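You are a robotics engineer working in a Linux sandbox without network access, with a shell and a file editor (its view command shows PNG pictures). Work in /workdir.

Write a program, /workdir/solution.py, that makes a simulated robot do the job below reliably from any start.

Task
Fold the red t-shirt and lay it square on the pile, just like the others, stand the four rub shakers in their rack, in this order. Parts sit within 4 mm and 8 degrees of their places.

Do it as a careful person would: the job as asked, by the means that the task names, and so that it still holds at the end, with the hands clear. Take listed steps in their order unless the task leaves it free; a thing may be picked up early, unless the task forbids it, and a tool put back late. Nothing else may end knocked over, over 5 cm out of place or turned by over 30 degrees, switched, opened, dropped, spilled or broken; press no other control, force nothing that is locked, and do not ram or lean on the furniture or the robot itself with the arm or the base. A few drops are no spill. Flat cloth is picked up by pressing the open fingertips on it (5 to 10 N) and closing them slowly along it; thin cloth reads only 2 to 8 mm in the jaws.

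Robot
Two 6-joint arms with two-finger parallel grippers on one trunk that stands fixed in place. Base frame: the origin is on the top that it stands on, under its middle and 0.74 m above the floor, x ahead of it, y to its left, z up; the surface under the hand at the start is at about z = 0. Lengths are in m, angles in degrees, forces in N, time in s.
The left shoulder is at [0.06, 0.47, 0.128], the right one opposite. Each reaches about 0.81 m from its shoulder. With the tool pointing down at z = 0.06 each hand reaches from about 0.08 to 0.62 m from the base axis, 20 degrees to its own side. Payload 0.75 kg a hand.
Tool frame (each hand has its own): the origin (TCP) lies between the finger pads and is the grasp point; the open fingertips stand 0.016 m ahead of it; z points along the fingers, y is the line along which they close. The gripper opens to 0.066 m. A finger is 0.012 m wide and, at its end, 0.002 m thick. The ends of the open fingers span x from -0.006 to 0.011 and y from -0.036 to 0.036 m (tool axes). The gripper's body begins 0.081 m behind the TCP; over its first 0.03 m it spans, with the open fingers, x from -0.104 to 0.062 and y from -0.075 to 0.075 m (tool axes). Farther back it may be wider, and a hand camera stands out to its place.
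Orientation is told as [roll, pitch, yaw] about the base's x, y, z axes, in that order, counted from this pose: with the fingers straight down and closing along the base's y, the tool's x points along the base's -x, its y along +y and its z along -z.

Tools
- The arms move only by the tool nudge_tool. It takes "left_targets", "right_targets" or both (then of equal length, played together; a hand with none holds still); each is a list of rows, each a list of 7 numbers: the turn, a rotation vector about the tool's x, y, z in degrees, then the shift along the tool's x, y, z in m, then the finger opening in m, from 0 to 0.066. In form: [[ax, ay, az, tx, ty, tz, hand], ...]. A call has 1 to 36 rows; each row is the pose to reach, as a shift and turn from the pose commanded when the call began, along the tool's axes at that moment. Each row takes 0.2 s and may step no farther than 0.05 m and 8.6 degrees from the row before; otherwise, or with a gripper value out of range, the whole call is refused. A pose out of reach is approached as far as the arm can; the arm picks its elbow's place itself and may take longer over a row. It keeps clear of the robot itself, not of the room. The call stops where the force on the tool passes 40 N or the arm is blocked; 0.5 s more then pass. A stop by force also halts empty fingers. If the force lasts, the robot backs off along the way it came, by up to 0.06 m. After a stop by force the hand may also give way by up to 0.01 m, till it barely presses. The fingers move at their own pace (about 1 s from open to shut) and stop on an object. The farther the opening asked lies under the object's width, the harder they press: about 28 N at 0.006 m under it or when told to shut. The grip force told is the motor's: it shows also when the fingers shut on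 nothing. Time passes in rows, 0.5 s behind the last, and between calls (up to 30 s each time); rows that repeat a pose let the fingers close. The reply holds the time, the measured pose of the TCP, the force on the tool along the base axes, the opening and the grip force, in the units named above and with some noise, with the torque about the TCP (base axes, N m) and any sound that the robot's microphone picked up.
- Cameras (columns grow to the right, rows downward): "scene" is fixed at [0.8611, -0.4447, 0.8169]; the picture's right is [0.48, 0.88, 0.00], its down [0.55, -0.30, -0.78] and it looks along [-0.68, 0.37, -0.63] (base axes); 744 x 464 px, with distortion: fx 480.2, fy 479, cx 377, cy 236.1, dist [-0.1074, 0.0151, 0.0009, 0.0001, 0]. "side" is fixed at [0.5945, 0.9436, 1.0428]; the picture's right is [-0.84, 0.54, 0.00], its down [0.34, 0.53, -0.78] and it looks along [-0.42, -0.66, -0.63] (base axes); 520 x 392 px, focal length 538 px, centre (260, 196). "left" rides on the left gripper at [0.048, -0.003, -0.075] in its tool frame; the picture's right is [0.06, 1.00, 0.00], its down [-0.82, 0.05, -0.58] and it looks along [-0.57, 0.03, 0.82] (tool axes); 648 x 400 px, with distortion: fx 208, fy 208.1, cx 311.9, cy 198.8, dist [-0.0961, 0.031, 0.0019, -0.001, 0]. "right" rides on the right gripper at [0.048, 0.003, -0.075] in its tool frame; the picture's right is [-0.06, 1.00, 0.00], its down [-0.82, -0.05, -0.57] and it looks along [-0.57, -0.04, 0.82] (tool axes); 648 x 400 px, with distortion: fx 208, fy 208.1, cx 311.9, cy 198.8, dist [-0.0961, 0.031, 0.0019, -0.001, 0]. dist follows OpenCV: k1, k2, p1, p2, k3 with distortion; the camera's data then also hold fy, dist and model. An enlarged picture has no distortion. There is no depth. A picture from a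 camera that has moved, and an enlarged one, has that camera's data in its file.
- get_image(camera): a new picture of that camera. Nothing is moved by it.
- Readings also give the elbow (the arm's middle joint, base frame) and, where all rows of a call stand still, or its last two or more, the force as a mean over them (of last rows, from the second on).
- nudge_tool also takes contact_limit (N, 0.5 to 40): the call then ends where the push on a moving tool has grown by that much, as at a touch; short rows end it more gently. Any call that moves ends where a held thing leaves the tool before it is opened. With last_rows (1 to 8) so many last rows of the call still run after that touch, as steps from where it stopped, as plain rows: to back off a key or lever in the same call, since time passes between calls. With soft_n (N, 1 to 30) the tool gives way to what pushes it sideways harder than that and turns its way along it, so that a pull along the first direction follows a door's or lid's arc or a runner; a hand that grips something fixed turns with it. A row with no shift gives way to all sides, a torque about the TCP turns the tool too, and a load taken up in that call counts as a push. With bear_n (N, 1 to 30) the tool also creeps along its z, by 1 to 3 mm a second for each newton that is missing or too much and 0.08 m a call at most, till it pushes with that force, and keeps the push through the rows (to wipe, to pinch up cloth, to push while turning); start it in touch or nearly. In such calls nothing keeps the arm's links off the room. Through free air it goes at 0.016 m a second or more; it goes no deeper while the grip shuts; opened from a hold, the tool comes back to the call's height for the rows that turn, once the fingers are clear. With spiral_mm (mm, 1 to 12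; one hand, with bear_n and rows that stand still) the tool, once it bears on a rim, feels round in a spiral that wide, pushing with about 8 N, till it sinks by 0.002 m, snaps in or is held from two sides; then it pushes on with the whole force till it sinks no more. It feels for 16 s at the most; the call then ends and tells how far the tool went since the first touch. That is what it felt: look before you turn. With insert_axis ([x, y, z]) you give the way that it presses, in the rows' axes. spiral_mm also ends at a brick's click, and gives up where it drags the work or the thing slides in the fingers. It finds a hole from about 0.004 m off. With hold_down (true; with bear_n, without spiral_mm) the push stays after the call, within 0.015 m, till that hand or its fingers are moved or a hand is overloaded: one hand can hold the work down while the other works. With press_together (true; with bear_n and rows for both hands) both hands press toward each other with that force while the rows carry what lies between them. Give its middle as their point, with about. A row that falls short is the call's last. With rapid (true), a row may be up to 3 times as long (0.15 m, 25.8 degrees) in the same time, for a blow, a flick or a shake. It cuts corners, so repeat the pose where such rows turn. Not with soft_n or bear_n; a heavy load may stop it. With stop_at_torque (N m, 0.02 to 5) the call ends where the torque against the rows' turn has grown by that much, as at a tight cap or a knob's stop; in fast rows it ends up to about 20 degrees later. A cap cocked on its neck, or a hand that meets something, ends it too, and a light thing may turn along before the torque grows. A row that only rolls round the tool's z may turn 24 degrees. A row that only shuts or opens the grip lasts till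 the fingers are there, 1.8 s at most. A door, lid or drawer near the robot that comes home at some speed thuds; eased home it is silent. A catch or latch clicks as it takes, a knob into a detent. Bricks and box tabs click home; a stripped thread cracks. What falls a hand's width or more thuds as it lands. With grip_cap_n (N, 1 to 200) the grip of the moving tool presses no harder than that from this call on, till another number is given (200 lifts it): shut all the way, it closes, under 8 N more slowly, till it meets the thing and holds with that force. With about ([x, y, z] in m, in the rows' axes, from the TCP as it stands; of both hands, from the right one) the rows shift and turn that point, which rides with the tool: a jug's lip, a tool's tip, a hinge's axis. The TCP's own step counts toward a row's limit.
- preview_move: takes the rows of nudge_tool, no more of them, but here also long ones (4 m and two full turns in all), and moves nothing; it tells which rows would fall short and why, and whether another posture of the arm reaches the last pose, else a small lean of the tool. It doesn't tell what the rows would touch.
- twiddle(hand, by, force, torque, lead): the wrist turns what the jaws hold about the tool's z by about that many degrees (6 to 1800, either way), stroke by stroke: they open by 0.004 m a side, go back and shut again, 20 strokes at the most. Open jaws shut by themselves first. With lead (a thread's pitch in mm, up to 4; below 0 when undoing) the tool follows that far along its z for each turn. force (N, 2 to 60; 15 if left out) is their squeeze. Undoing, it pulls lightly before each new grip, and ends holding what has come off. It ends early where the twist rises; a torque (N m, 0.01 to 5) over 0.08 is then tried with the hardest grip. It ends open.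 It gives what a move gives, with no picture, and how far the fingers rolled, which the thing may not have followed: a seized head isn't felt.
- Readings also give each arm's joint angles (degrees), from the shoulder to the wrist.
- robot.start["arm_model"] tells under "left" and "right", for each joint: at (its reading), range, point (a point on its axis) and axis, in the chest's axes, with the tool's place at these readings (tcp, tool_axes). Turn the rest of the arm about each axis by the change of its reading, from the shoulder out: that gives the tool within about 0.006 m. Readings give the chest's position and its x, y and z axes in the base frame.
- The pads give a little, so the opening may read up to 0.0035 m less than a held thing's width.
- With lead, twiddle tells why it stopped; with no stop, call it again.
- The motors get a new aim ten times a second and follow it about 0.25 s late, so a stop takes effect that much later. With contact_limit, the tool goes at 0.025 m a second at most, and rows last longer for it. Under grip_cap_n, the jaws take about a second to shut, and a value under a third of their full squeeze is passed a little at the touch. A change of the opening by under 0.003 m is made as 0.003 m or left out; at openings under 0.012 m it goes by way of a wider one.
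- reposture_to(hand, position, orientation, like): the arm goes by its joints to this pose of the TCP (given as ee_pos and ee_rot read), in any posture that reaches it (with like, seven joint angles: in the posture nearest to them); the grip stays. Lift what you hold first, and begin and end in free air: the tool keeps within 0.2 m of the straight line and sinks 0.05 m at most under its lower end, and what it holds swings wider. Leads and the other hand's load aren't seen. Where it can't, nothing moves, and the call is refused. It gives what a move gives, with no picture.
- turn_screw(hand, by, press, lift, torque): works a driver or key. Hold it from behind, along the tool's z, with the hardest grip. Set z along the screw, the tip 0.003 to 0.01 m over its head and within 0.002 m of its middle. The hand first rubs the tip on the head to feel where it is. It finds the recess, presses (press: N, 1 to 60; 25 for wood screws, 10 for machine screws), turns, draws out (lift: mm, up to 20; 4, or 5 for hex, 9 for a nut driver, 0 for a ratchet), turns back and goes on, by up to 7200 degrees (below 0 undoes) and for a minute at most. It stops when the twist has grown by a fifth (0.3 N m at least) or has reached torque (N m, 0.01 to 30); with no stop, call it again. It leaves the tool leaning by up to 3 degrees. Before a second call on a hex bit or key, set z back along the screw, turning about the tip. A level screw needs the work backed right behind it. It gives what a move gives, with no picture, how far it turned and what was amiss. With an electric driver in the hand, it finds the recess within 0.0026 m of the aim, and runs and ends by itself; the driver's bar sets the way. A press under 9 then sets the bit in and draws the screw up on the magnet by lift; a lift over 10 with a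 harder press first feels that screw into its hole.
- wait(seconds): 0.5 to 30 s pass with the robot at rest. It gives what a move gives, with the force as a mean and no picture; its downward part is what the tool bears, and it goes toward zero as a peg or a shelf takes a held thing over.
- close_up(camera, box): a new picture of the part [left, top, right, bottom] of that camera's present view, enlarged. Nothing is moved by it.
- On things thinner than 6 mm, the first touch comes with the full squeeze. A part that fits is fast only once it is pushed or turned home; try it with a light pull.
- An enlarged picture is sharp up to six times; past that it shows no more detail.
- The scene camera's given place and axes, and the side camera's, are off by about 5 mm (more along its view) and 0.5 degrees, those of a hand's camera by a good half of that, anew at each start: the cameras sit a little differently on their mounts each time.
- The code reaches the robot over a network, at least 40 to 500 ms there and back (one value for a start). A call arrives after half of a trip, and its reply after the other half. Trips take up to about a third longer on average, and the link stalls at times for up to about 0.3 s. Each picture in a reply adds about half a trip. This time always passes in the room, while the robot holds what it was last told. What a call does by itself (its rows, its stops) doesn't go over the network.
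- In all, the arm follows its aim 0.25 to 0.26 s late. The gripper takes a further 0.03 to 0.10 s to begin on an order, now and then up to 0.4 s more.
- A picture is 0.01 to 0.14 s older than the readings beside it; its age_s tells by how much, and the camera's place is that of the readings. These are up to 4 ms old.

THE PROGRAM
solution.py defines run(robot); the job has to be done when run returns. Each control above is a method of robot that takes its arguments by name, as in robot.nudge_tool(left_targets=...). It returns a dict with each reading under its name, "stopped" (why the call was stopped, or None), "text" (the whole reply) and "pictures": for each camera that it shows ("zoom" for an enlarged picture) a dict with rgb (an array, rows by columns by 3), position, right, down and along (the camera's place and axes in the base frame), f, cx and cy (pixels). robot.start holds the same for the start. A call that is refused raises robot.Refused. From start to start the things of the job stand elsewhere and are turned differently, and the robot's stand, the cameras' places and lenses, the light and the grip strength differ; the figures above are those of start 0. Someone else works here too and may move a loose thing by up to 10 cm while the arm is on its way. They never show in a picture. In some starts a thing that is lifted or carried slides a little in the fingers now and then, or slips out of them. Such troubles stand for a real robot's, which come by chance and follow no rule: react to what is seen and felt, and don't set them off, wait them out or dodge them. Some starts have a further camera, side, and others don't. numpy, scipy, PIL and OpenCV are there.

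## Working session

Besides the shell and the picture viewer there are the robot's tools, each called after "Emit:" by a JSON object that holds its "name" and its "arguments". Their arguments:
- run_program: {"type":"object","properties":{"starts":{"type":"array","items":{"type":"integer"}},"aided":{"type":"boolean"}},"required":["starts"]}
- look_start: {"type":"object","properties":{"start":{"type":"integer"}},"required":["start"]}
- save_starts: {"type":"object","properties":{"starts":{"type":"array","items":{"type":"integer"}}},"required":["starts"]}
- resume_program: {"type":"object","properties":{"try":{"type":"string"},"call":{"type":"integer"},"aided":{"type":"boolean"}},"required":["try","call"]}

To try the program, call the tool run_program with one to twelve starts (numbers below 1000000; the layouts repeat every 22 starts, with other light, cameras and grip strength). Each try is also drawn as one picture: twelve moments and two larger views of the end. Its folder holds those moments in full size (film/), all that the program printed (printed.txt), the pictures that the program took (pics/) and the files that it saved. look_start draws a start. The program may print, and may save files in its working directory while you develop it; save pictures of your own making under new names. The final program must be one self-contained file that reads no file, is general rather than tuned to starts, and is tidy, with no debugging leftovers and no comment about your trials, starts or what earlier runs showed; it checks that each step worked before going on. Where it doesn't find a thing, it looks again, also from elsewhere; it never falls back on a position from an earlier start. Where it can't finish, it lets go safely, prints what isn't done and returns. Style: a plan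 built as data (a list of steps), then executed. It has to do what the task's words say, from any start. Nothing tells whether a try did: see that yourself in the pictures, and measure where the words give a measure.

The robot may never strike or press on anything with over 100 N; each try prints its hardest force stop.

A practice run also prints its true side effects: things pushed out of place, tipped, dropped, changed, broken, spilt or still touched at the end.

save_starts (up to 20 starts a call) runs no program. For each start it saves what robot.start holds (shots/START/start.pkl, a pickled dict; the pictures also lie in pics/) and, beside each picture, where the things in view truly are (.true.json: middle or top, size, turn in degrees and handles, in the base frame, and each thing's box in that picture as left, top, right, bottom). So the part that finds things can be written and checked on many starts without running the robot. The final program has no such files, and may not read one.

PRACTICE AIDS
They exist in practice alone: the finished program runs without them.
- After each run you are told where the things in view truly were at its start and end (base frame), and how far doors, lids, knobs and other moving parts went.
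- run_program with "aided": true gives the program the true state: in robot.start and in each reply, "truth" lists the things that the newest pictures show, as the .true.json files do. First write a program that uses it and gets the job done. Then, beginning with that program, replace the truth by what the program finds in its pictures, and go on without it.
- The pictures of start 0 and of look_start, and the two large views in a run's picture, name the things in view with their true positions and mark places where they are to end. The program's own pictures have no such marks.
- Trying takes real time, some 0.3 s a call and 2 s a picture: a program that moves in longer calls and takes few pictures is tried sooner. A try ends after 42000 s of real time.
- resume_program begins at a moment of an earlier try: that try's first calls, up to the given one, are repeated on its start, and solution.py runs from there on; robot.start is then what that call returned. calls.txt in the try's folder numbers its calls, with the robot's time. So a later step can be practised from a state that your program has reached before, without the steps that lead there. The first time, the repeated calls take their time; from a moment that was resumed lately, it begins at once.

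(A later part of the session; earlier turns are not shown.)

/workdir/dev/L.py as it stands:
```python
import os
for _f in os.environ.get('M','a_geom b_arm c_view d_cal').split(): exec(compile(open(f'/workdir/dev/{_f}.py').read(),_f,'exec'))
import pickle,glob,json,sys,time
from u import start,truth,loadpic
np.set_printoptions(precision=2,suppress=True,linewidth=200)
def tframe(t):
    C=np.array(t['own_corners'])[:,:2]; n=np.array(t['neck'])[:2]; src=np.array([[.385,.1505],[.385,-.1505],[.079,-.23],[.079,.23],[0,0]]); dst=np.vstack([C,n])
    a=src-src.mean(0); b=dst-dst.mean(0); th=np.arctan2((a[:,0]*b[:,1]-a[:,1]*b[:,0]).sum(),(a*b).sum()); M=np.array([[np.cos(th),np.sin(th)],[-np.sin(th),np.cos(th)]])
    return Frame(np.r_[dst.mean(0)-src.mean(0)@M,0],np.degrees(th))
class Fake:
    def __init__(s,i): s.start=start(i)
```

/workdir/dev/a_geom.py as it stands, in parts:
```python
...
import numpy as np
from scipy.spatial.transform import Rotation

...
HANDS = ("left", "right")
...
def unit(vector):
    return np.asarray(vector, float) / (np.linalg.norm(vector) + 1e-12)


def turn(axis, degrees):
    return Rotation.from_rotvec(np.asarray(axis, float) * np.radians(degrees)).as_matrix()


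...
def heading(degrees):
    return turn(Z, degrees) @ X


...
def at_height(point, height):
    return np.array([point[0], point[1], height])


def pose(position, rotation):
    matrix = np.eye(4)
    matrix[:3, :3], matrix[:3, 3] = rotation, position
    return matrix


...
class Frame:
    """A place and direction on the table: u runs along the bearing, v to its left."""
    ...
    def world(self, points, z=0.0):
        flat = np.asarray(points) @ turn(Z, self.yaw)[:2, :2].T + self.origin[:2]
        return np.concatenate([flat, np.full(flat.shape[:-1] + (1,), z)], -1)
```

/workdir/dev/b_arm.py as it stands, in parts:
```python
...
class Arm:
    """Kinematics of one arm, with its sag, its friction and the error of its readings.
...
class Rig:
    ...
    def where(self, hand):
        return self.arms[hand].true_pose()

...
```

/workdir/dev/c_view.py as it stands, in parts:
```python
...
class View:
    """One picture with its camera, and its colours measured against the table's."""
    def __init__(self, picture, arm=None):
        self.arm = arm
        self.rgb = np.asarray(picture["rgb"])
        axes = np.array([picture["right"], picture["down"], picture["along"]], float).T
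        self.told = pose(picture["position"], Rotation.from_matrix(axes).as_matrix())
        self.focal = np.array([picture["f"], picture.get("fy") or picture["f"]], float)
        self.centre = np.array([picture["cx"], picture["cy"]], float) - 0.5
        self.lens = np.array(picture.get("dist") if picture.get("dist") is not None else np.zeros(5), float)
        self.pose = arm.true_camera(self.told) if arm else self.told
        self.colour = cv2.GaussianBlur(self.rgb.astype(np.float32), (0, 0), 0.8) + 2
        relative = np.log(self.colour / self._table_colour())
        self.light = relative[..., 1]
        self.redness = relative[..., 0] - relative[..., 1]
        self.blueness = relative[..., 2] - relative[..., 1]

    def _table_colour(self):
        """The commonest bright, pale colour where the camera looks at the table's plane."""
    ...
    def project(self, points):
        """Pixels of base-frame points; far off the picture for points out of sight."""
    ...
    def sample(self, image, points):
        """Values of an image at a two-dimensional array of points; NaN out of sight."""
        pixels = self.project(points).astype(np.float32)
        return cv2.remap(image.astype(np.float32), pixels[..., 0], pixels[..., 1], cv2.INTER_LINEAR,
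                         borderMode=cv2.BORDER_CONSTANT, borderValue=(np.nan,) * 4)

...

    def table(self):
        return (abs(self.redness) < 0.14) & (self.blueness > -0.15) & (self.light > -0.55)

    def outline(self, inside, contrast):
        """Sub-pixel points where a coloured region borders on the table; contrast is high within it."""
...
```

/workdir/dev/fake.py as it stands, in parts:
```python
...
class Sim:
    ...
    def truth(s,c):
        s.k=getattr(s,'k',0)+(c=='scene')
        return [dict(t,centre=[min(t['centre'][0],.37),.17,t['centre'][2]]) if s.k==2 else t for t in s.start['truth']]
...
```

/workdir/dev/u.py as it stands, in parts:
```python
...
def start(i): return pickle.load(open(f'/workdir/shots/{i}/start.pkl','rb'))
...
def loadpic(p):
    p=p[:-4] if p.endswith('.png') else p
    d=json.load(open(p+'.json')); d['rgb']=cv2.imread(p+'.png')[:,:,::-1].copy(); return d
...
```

View /tmp/b.png

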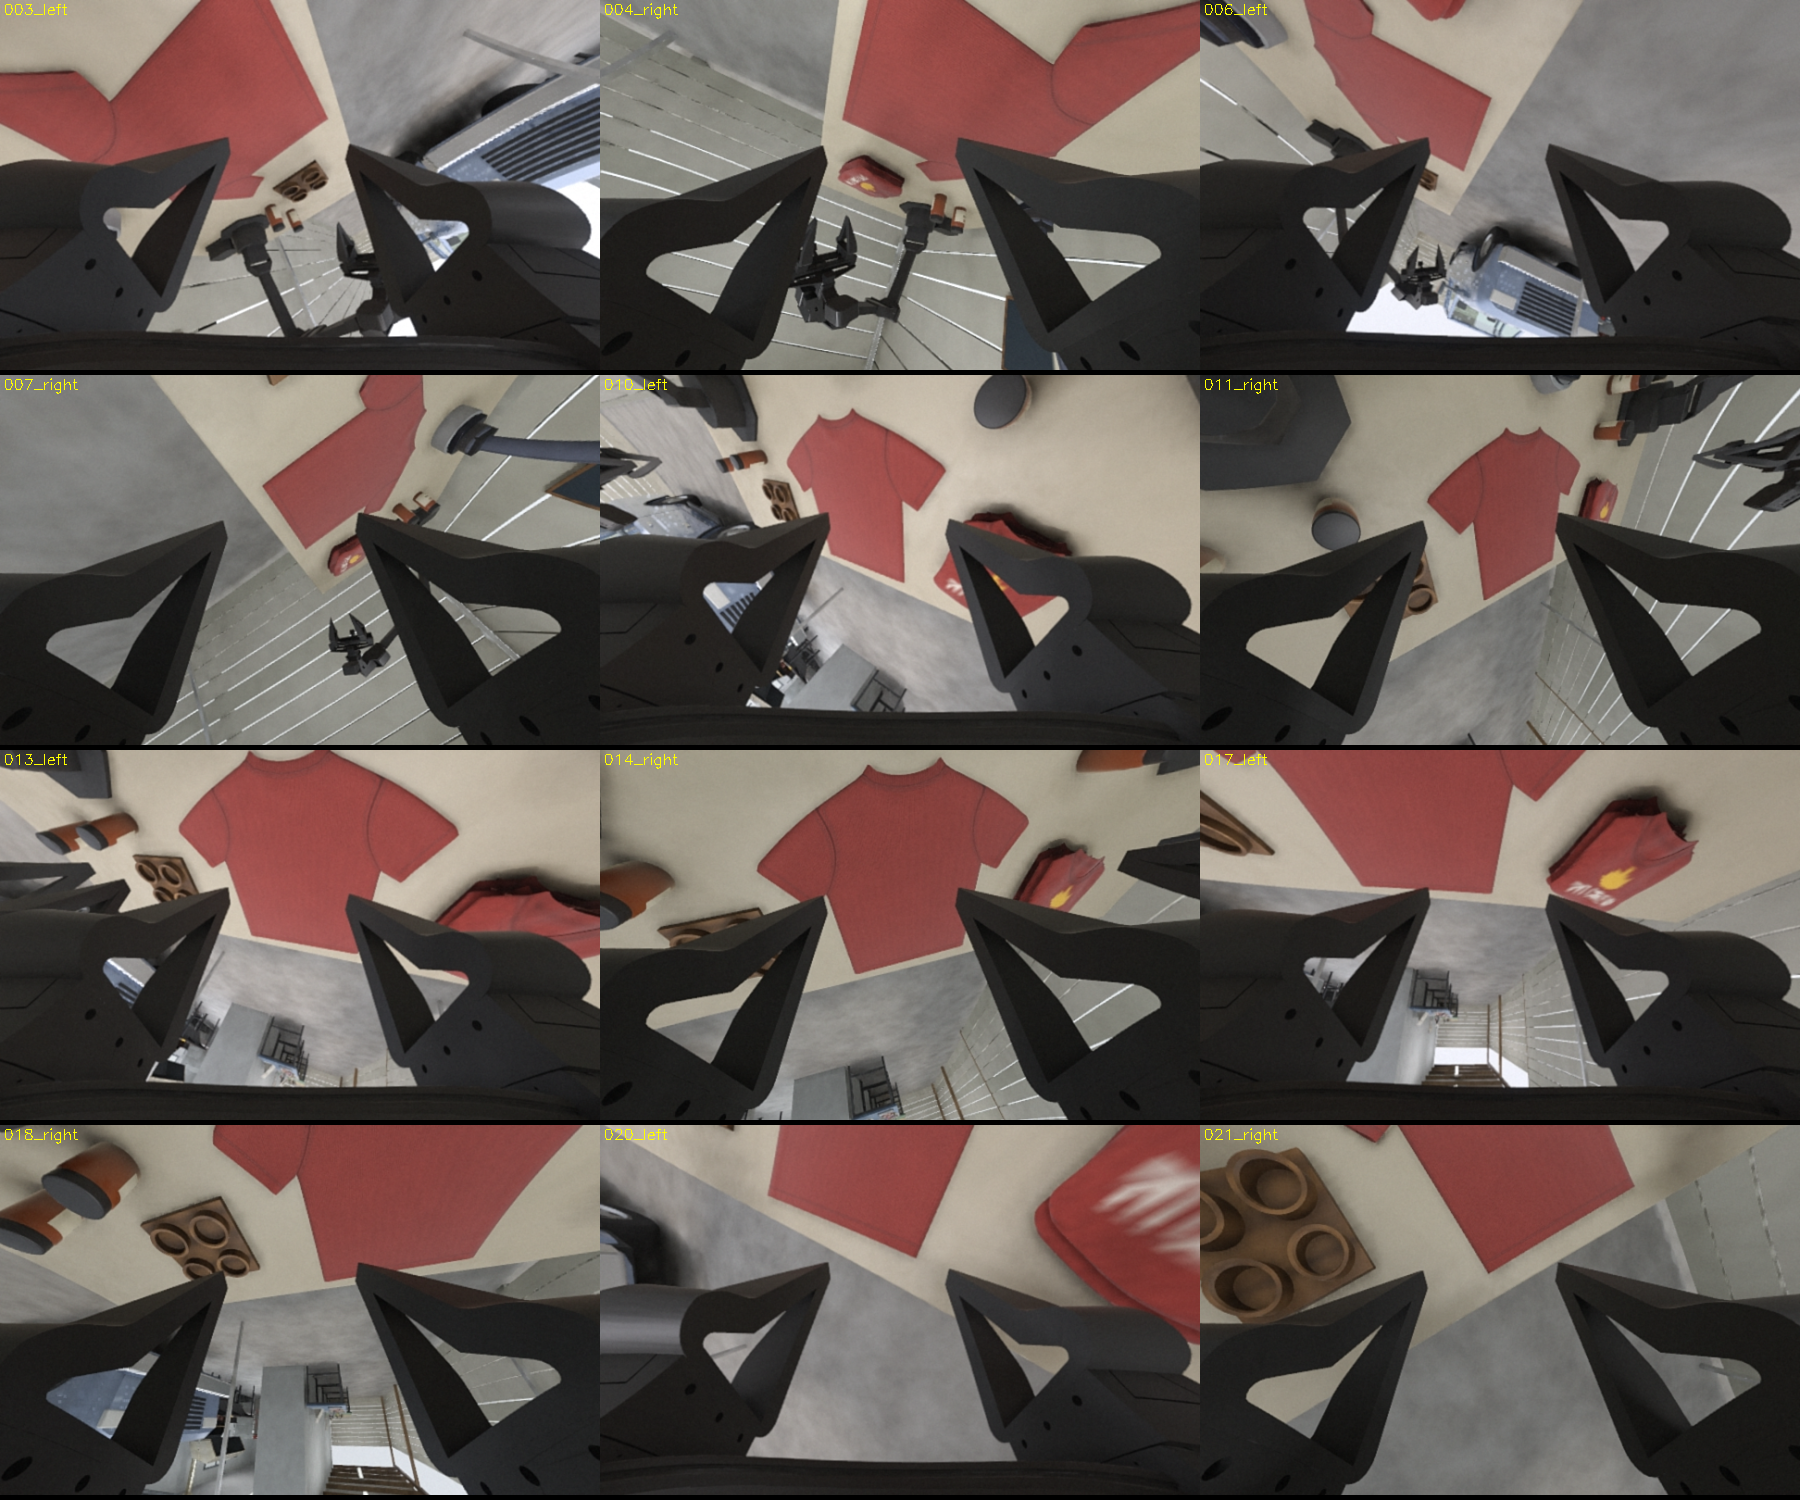

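```bash
cd /workdir/dev; cat > D.py <<'E'
"offline data: calibrated views of an earlier run"
from L import *
def load(run,n,name='s0',pat='0[0-2]*'):
    d=pickle.load(open(f'/workdir/runs/{run}_start{n}/{name}.pkl','rb')); arms={}
    for h,v in d.pop('arms').items(): a=Arm.__new__(Arm); a.__dict__.update(v); arms[h]=a
    V=[]
    for f in sorted(glob.glob(f'/workdir/runs/{run}_start{n}/pics/{pat}.png')):
        c=f.split('_')[-1][:-4]
        if c=='zoom': continue
        v=View(loadpic(f),arms.get(c)); v.name=f.split('/')[-1][:-4]; V.append(v)
    return arms,V,d
E
cat > t9.py <<'E'
from D import *
ims=[]
for n in (2,7,14,21,22,28,29,36):
    arms,V,d=load('011',n); c=[]
    for v in V:
        for t in truth(n):
            if t['name'] in('rub shaker',):
                C=np.array(t['centre'])+d['off']; p=v.project(C); r=np.linalg.norm(C-v.pose[:3,3]); el=(v.pose[2,3]-C[2])/r
                if 50<p[0]<598 and 45<p[1]<130 and v.arm and el<.93: c.append((r,v,C,p))
    for r,v,C,p in sorted(c,key=lambda a:a[0])[:2]:
        o=np.array([int(p[0])-45,int(p[1])-45]); im=cv2.resize(v.rgb[o[1]:o[1]+90,o[0]:o[0]+90,::-1],None,fx=2.5,fy=2.5,interpolation=cv2.INTER_CUBIC)
        for z in(-.046,.03,.046):
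            for a in range(0,360,30): q=(v.project(C+.023*heading(a)+z*Z)-o+.5)*2.5-.5; cv2.circle(im,(int(q[0]),int(q[1])),1,(0,255,0),-1)
        ims.append(im); t=unit(at_height(v.pose[:3,3]-C,0))
        P=np.array([[C+.046*Z]+[C+.023*t+z*Z for z in(.038,.024,0,-.038)]]); print(n,*[v.sample(m,P)[0] for m in(v.light,v.redness,v.blueness)])
cv2.imwrite('/tmp/a.png',np.vstack([np.hstack(ims[i:i+8]) for i in range(0,16,8)]))
E
python3 -W ignore t9.py
```

```text
2 [-0.68 -1.57 -1.09 -1.07 -1.22] [-0.1   0.09  0.53  0.49  0.25] [ 0.14 -0.02 -0.3  -0.27 -0.16]
2 [-1.03 -1.41 -0.88 -0.95 -1.04] [-0.04  0.11  0.49  0.51  0.28] [ 0.1   0.06 -0.25 -0.28 -0.21]
7 [-0.82 -1.49 -1.29 -0.32 -1.08] [-0.09  0.04  0.67  0.08  0.2 ] [ 0.16  0.   -0.44 -0.07 -0.15]
7 [-0.66 -1.54 -1.11 -1.01 -1.36] [-0.1   0.07  0.53  0.43  0.3 ] [ 0.18  0.02 -0.28 -0.23 -0.19]
14 [-1.01 -1.25 -0.89  0.02 -1.07] [-0.04 -0.01  0.53 -0.02  0.29] [ 0.1   0.07 -0.21 -0.01 -0.19]
14 [-1.13 -1.36 -0.98 -0.31 -1.31] [-0.06  0.01  0.55  0.12  0.33] [ 0.09  0.12 -0.27 -0.03 -0.16]
21 [-1.08 -1.35 -0.95 -0.92 -1.24] [-0.05  0.    0.57  0.51  0.39] [ 0.09  0.1  -0.31 -0.3  -0.21]
21 [-0.9  -1.31 -0.9  -0.91 -1.23] [-0.05  0.    0.56  0.53  0.39] [ 0.09  0.12 -0.27 -0.3  -0.22]
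22 [-0.97 -1.09 -0.83 -0.11 -0.35] [-0.06  0.42  0.34 -0.01  0.02] [ 0.13 -0.23 -0.2  -0.04 -0.02]
22 [-0.87 -1.42 -1.05 -0.97 -1.03] [-0.06  0.01  0.57  0.47  0.21] [ 0.14  0.01 -0.39 -0.27 -0.11]
28 [-1.07 -1.4  -0.97 -0.96 -1.34] [-0.06 -0.01  0.58  0.51  0.37] [ 0.09  0.11 -0.31 -0.32 -0.19]
28 [-0.96 -1.3  -0.9  -0.98 -1.27] [-0.03 -0.    0.5   0.52  0.39] [ 0.09  0.15 -0.19 -0.3  -0.25]
29 [-0.76 -1.51 -1.23 -0.7  -1.18] [-0.08  0.04  0.61  0.23  0.24] [ 0.16  0.01 -0.39 -0.16 -0.16]
29 [-0.65 -1.6  -1.1  -1.09 -1.36] [-0.08  0.11  0.51  0.47  0.31] [ 0.16  0.02 -0.28 -0.29 -0.18]
36 [-0.74 -1.48 -1.14 -0.36 -1.39] [-0.1   0.03  0.57  0.1   0.31] [ 0.2  -0.02 -0.38 -0.12 -0.17]
36 [-1.04 -1.31 -0.91  0.01 -1.31] [-0.04 -0.01  0.57 -0.02  0.4 ] [ 0.11  0.11 -0.3   0.01 -0.25]
```

View /tmp/a.png

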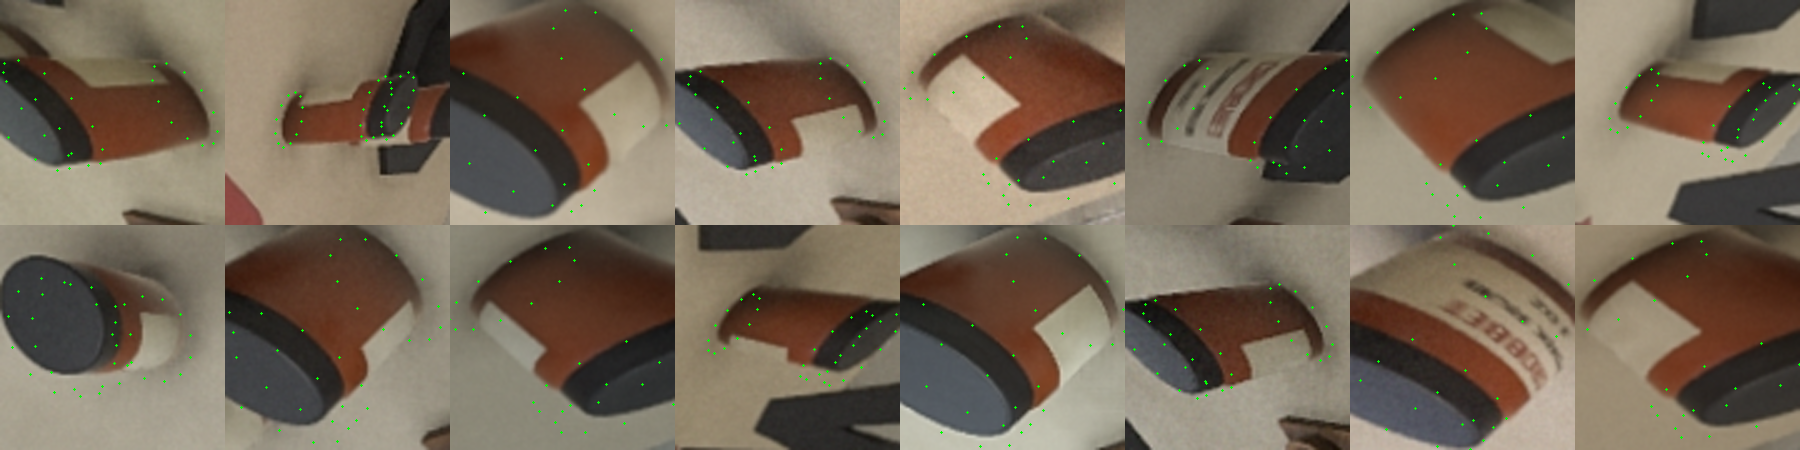

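```bash
cd /workdir/dev; cat > t10.py <<'E'
from L import *
ims=[]
for i in range(22):
    V=View(start(i)['pictures']['scene']); T=truth(i); t=max([t for t in T if t['name'].startswith('folded')],key=lambda t:t['centre'][2]); f=Frame(np.array(t['centre']),t['yaw']-90)
    g=np.stack(np.meshgrid(np.arange(-.13,.13,.002),np.arange(-.13,.13,.002),indexing='ij'),-1); a=np.nan_to_num(V.sample(V.rgb,f.world(g,.061))).astype(np.uint8)[...,::-1]
    row=[]
    for t in T:
        if t['name']=='rub shaker':
            p=V.project(np.array(t['centre'])); row.append(cv2.resize(cv2.getRectSubPix(V.rgb,(48,48),tuple(p))[...,::-1],(65,65)))
    while len(row)<4: row.append(np.zeros((65,65,3),np.uint8))
    ims.append(np.vstack([a,np.hstack(row[:2]),np.hstack(row[2:4])]))
cv2.imwrite('/tmp/a.png',np.vstack([np.hstack(ims[i:i+11]) for i in (0,11)]))
E
python3 -W ignore t10.py
```

```text
(no output)
```

View /tmp/a.png

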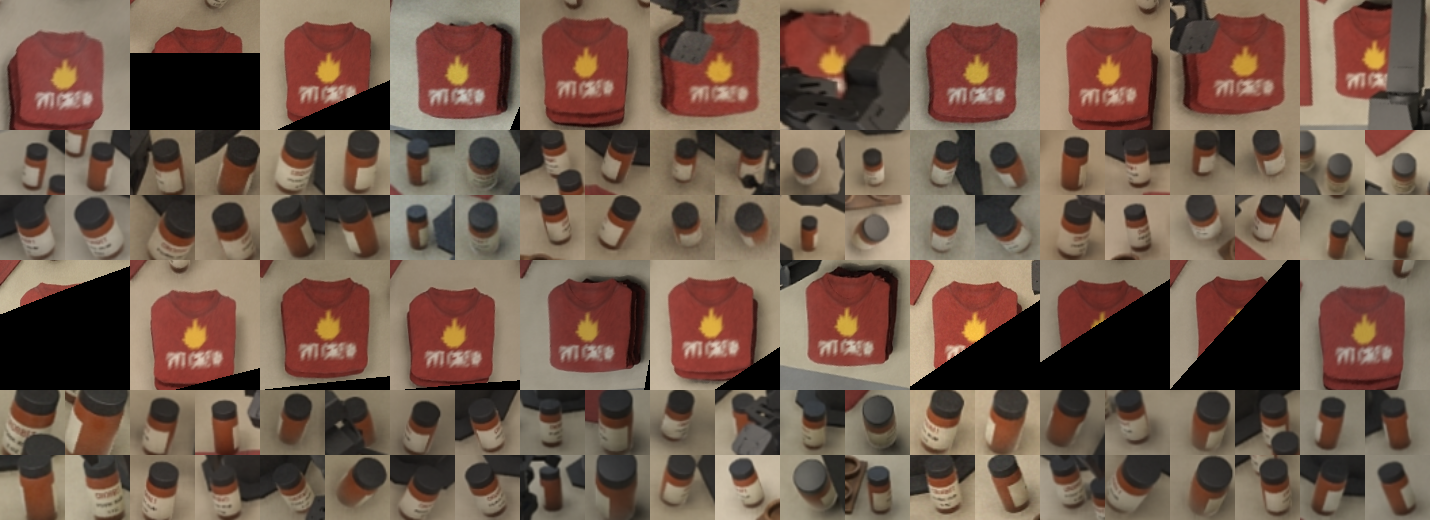

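```bash
cd /workdir/dev; python3 - <<'E'
s=open('c_view.py').read()
s=s.replace('''    def table(self):
''','''    def brown(self):
        return (self.redness > 0.19) & (self.blueness < -0.12) & (self.light < -0.3)

    def yellow(self):
        return (self.redness > 0.05) & (self.blueness < -0.45) & (self.light > -0.3)

    def dark(self):
        return (self.redness < 0.19) & (self.light < np.where(self.blueness > 0.07, -0.3, -0.6))

    def table(self):
''')
s=s.replace('''        return (abs(self.redness) < 0.14) & (self.blueness > -0.15) & (self.light > -0.55)''','''        return (abs(self.redness) < 0.14) & (self.blueness > -0.15) & (self.light > -0.55) & ~self.dark()''')
open('c_view.py','w').write(s)
E
cat > f_find.py <<'E'


# ---------------------------------------------------------------- finding the shakers

SHAKER_RADIUS, SHAKER_HEIGHT = 0.023, 0.092
# Spots on a shaker: along its axis, toward the camera and sideways, from its middle.
BAND_SPOTS = np.array([(0.025, 0.02, side) for side in (-0.011, 0, 0.011)])
JAR_SPOTS = np.array([(along, 0.018, side) for along in (-0.03, -0.005) for side in (-0.012, 0.012)])
CAP_SPOTS = np.array([(0.04, 0.018, -0.012), (0.04, 0.018, 0.012), (0.046, 0.01, 0), (0.046, -0.008, 0)])
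BESIDE_SPOTS = np.array([(along, 0, side) for along in (-0.01, 0.025, 0.043) for side in (-0.035, 0.035)])


@dataclass
class Shaker:
    centre: np.ndarray
    axis: np.ndarray          # from its foot to its cap

    @property
    def stands(self):
        return self.axis[2] > 0.7


def shaker_votes(view, centres, axis):
    """How much a view looks like a shaker at each centre: from -1 to 1, and 0 where it is hidden."""
    front = view.pose[:3, 3] - centres
    front = front - np.outer(front @ axis, axis)
    front /= np.linalg.norm(front, axis=1, keepdims=True)
    axes = np.stack([np.broadcast_to(axis, front.shape), front, np.cross(axis, front)], 1)
    band, jar, cap, beside = (
        np.nan_to_num(view.sample(view.kinds, centres[:, None] + spots @ axes)).mean(1)
        for spots in (BAND_SPOTS, JAR_SPOTS, CAP_SPOTS, BESIDE_SPOTS))
    brown, dark, table, red = range(4)
    alike = cap[:, dark] * band[:, brown] * (jar[:, brown] + 0.7 * jar[:, table])
    apart = 0.3 + 0.7 * (beside[:, table] + beside[:, red])
    return alike * apart - 0.3 * (cap[:, table] + cap[:, red]) * (band[:, table] + band[:, red])


def spot_shakers(views):
    """Rough places of the shakers that the views show, standing or lying, the likeliest first."""
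    grid = np.stack(np.meshgrid(np.arange(-0.17, 0.56, 0.006), np.arange(-0.75, 0.75, 0.006), [0.0]), -1)[:, :, 0]
    found = []
    for height, axes in ((SHAKER_HEIGHT / 2, [Z]), (SHAKER_RADIUS, map(heading, range(0, 360, 15)))):
        # Only places that lie beside something brown in two views are worth the work.
        near = sum(cv2.dilate(np.nan_to_num(view.sample(view.brown(), grid + height * Z)), np.ones((11, 11)))
                   for view in views)
        centres = (grid + height * Z)[near >= min(len(views), 2) - 0.5][:30000]
        for axis in axes if len(centres) else ():
            votes = sum(shaker_votes(view, centres, axis) for view in views)
            found += [(vote, Shaker(centre, axis)) for vote, centre in zip(votes[votes > 0.35], centres[votes > 0.35])]
    shakers = []
    for vote, shaker in sorted(found, key=lambda entry: -entry[0]):
        if all(np.linalg.norm((shaker.centre - other.centre)[:2]) > 0.06 for other in shakers):
            shaker.vote = vote
            shakers.append(shaker)
    return shakers


def ray_misses(view, directions, shaker):
    """By how much each ray passes a shaker; below zero where it goes through."""
    offset = view.pose[:3, 3] - shaker.centre
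    depths = -(directions @ offset)[:, None] + np.arange(-0.055, 0.055, 0.001)
    points = offset + directions[:, None] * depths[..., None]
    along = points @ shaker.axis
    out = np.stack([np.sqrt(abs((points ** 2).sum(2) - along ** 2)) - SHAKER_RADIUS, abs(along) - SHAKER_HEIGHT / 2])
    return (np.minimum(out.max(0), 0) + np.linalg.norm(np.maximum(out, 0), axis=0)).min(1)


def fit_shaker(view, guess):
    """Exact place of a shaker from its outline in a close view, and how much of that outline shows."""
    rays = view.rays(view.outline(view.dark() | view.brown(), -view.colour[..., 2]))
    directions = rays @ view.pose[:3, :3].T / np.linalg.norm(rays, axis=1, keepdims=True)
    directions = directions[abs(ray_misses(view, directions, guess)) < 0.015]

    def moved(change):
        return Shaker(guess.centre + change[:3], turn(Z, 1000 * change[3]) @ guess.axis)

    change = np.zeros(4)
    for reach in (0.005, 0.002, 0.001):
        change = least_squares(lambda c: np.r_[ray_misses(view, directions, moved(c)), c * [0.05, 0.05, 1.0, 0.05]],
                               change, loss="arctan", f_scale=reach, x_scale=0.001, diff_step=None).x
    fitting = (abs(ray_misses(view, directions, moved(change))) < 0.0012).sum()
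    cap = guess.centre + 0.4 * SHAKER_HEIGHT * guess.axis
    return moved(change), fitting * np.linalg.norm(cap - view.pose[:3, 3]) / (np.pi * SHAKER_RADIUS * view.focal[0])
E
sed -i 's/^from scipy.spatial.transform import Rotation/from scipy.optimize import least_squares\nfrom scipy.spatial.transform import Rotation/' a_geom.py
python3 - <<'E'
s=open('/workdir/dev/c_view.py').read()
s=s.replace('''        self.blueness = relative[..., 2] - relative[..., 1]
''','''        self.blueness = relative[..., 2] - relative[..., 1]
        self.kinds = np.stack([self.brown(), self.dark(), self.table(), self.red()], -1).astype(np.float32)
''').replace("cv2.remap(image.astype(np.float32), pixels[..., 0]","cv2.remap(np.asarray(image, np.float32), pixels[..., 0]")
open('/workdir/dev/c_view.py','w').write(s)
E
cat > t11.py <<'E'
from D import *
for n in (2,7,14,21,22,28,29,36):
    arms,V,d=load('011',n); V=[v for v in V if v.name[:3]!='000' or not v.arm][:-1]; t0=time.time()
    S=spot_shakers(V); T=np.array([t['centre'] for t in truth(n) if t['name']=='rub shaker'])
    print(n,len(V),round(time.time()-t0,1),[(round(float(s.vote),1),int(s.stands),int(1000*np.linalg.norm((T+d['off']-s.centre)[:,:2],axis=1).min())) for s in S[:7]])
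for n in range(0,40,2):
    V=[View(p) for c,p in start(n)['pictures'].items() if c not in HANDS]
    S=spot_shakers(V); T=np.array([t['centre'] for t in truth(n) if t['name']=='rub shaker'])
    print(n,len(V),[(round(float(s.vote),1),int(s.stands),int(1000*np.linalg.norm((T-s.centre)[:,:2],axis=1).min())) for s in S[:7]])
E
export M="a_geom b_arm c_view d_cal e_cloth f_find"; sed -i "s/'a_geom b_arm c_view d_cal'/'a_geom b_arm c_view d_cal e_cloth f_find'/" L.py; python3 -W ignore t11.py
```

```text
2 14 3.7 [(3.1, 1, 2), (2.8, 1, 4), (1.4, 1, 4), (1.0, 0, 199), (0.9, 0, 100), (0.9, 1, 10), (0.9, 0, 205)]
7 14 3.6 [(3.1, 1, 5), (2.4, 1, 7), (1.6, 1, 6), (1.2, 1, 7), (1.1, 0, 128), (1.0, 0, 163), (1.0, 0, 73)]
14 14 3.9 [(3.2, 1, 5), (2.1, 1, 3), (1.6, 1, 13), (1.4, 1, 11), (1.0, 0, 155), (1.0, 0, 124), (0.9, 0, 220)]
21 14 4.0 [(3.4, 1, 5), (2.0, 1, 2), (1.9, 1, 4), (1.8, 1, 12), (1.2, 0, 180), (1.0, 0, 247), (0.9, 0, 157)]
22 14 3.6 [(4.1, 1, 10), (2.2, 1, 4), (2.1, 1, 12), (1.3, 1, 7), (1.1, 0, 218), (1.0, 0, 122), (0.8, 0, 106)]
28 14 3.5 [(3.4, 1, 10), (3.0, 1, 2), (1.3, 1, 5), (1.3, 1, 3), (1.1, 0, 216), (1.0, 0, 214), (0.9, 0, 120)]
29 14 3.7 [(3.9, 1, 5), (2.0, 1, 1), (1.3, 0, 220), (1.2, 0, 121), (1.1, 1, 6), (0.9, 0, 114), (0.7, 1, 1)]
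36 14 3.9 [(2.3, 1, 7), (2.3, 1, 5), (1.3, 1, 12), (1.2, 1, 10), (0.9, 0, 196), (0.8, 0, 194), (0.7, 0, 88)]
0 2 [(1.2, 1, 12), (1.2, 1, 5), (1.0, 1, 6), (1.0, 1, 13), (0.5, 1, 138), (0.5, 0, 186)]
2 2 [(1.1, 1, 5), (0.9, 1, 4), (0.7, 1, 6), (0.5, 1, 3), (0.4, 0, 212), (0.4, 0, 121), (0.4, 0, 210)]
4 2 [(1.4, 1, 7), (0.7, 1, 13), (0.7, 1, 7), (0.6, 1, 5), (0.4, 0, 123), (0.4, 0, 188)]
6 2 [(0.9, 1, 26), (0.8, 1, 3), (0.5, 0, 194), (0.5, 0, 48), (0.4, 1, 9), (0.4, 0, 123), (0.4, 0, 87)]
8 2 [(1.3, 1, 5), (0.8, 1, 4), (0.7, 1, 14), (0.6, 1, 4), (0.5, 0, 192), (0.4, 0, 184), (0.4, 0, 112)]
10 2 [(0.9, 1, 41), (0.6, 1, 26), (0.6, 1, 7), (0.5, 1, 33), (0.4, 0, 179)]
12 2 [(1.4, 1, 10), (1.1, 1, 14), (0.9, 1, 7), (0.5, 0, 234), (0.4, 1, 18), (0.4, 0, 226), (0.4, 0, 144)]
14 2 [(0.9, 1, 10), (0.8, 1, 12), (0.6, 1, 6), (0.6, 1, 4), (0.5, 0, 189), (0.4, 1, 107)]
16 2 [(0.7, 1, 10), (0.7, 1, 11), (0.6, 1, 21), (0.5, 0, 68), (0.5, 0, 158), (0.4, 1, 119), (0.4, 0, 170)]
18 2 [(1.3, 1, 6), (1.1, 1, 5), (0.7, 1, 2), (0.6, 0, 149), (0.5, 0, 148), (0.4, 0, 63), (0.4, 0, 132)]
20 2 [(1.3, 1, 9), (1.2, 1, 7), (1.2, 1, 7), (0.8, 1, 4), (0.6, 0, 234), (0.6, 0, 301), (0.5, 0, 253)]
22 2 [(1.2, 1, 11), (1.0, 1, 10), (0.4, 0, 137), (0.4, 0, 4)]
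24 2 [(1.3, 1, 10), (1.0, 1, 6), (0.8, 1, 5), (0.8, 1, 9), (0.5, 0, 212), (0.5, 0, 135), (0.4, 0, 222)]
26 2 [(1.1, 1, 1), (1.0, 1, 7), (0.7, 0, 19), (0.6, 1, 1), (0.5, 0, 133), (0.5, 0, 198), (0.4, 0, 151)]
28 2 [(1.1, 1, 3), (1.0, 1, 7), (0.6, 0, 32), (0.4, 0, 214)]
30 2 [(1.3, 1, 11), (1.2, 1, 7), (1.1, 1, 4), (1.0, 1, 6), (0.4, 0, 179)]
32 2 [(1.3, 1, 11), (1.2, 1, 1), (1.2, 1, 1), (0.9, 1, 7), (0.5, 0, 205), (0.4, 0, 242)]
34 2 [(1.4, 1, 5), (0.8, 1, 3), (0.7, 1, 7), (0.6, 0, 186), (0.5, 0, 233), (0.5, 0, 154), (0.5, 0, 68)]
36 2 [(0.7, 1, 23), (0.6, 1, 21), (0.4, 0, 164), (0.4, 1, 9), (0.4, 1, 31)]
38 2 [(0.7, 1, 21), (0.6, 1, 27), (0.6, 0, 99), (0.5, 1, 20), (0.5, 0, 199), (0.4, 0, 189), (0.4, 0, 170)]
```

```bash
cd /workdir/dev; cat > t12.py <<'E'
from D import *
ims=[]
for n in (2,21,22,28):
    arms,V,d=load('011',n); t=[t for t in truth(n) if t['name']=='display rack'][0]; f=Frame(np.array(t['centre'])+d['off'],0)
    v=[v for v in V if v.name=='021_right' or v.name=='020_right'][0]
    g=np.stack(np.meshgrid(np.arange(-.1,.1,.0005),np.arange(-.1,.1,.0005),indexing='ij'),-1); a=np.nan_to_num(v.sample(v.rgb,f.world(g,.028))).astype(np.uint8)[...,::-1].copy()
    for x in(120,280):
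        for y in(120,280): cv2.circle(a,(x,y),52,(0,255,0),1)
    ims.append(a); P=f.world(np.array([[(0,0),(.04,.04),(0,.07),(.07,0),(-.07,0)]]),.008); print(*[v.sample(m,P)[0] for m in(v.light,v.redness,v.blueness)])
cv2.imwrite('/tmp/a.png',np.hstack(ims))
E
python3 -W ignore t12.py
```

```text
[-0.71 -0.84 -0.74 -0.74   nan] [0.25 0.22 0.21 0.2   nan] [-0.25 -0.18 -0.14 -0.18   nan]
[  nan -0.91 -0.71 -0.77   nan] [ nan 0.22 0.21 0.23  nan] [  nan -0.16 -0.13 -0.18   nan]
[-0.8  -0.86 -0.79 -0.8  -0.65] [0.24 0.21 0.2  0.21 0.24] [-0.27 -0.17 -0.15 -0.14 -0.27]
[  nan -0.89 -0.65 -0.79   nan] [ nan 0.18 0.2  0.2   nan] [  nan -0.11 -0.13 -0.12   nan]
```

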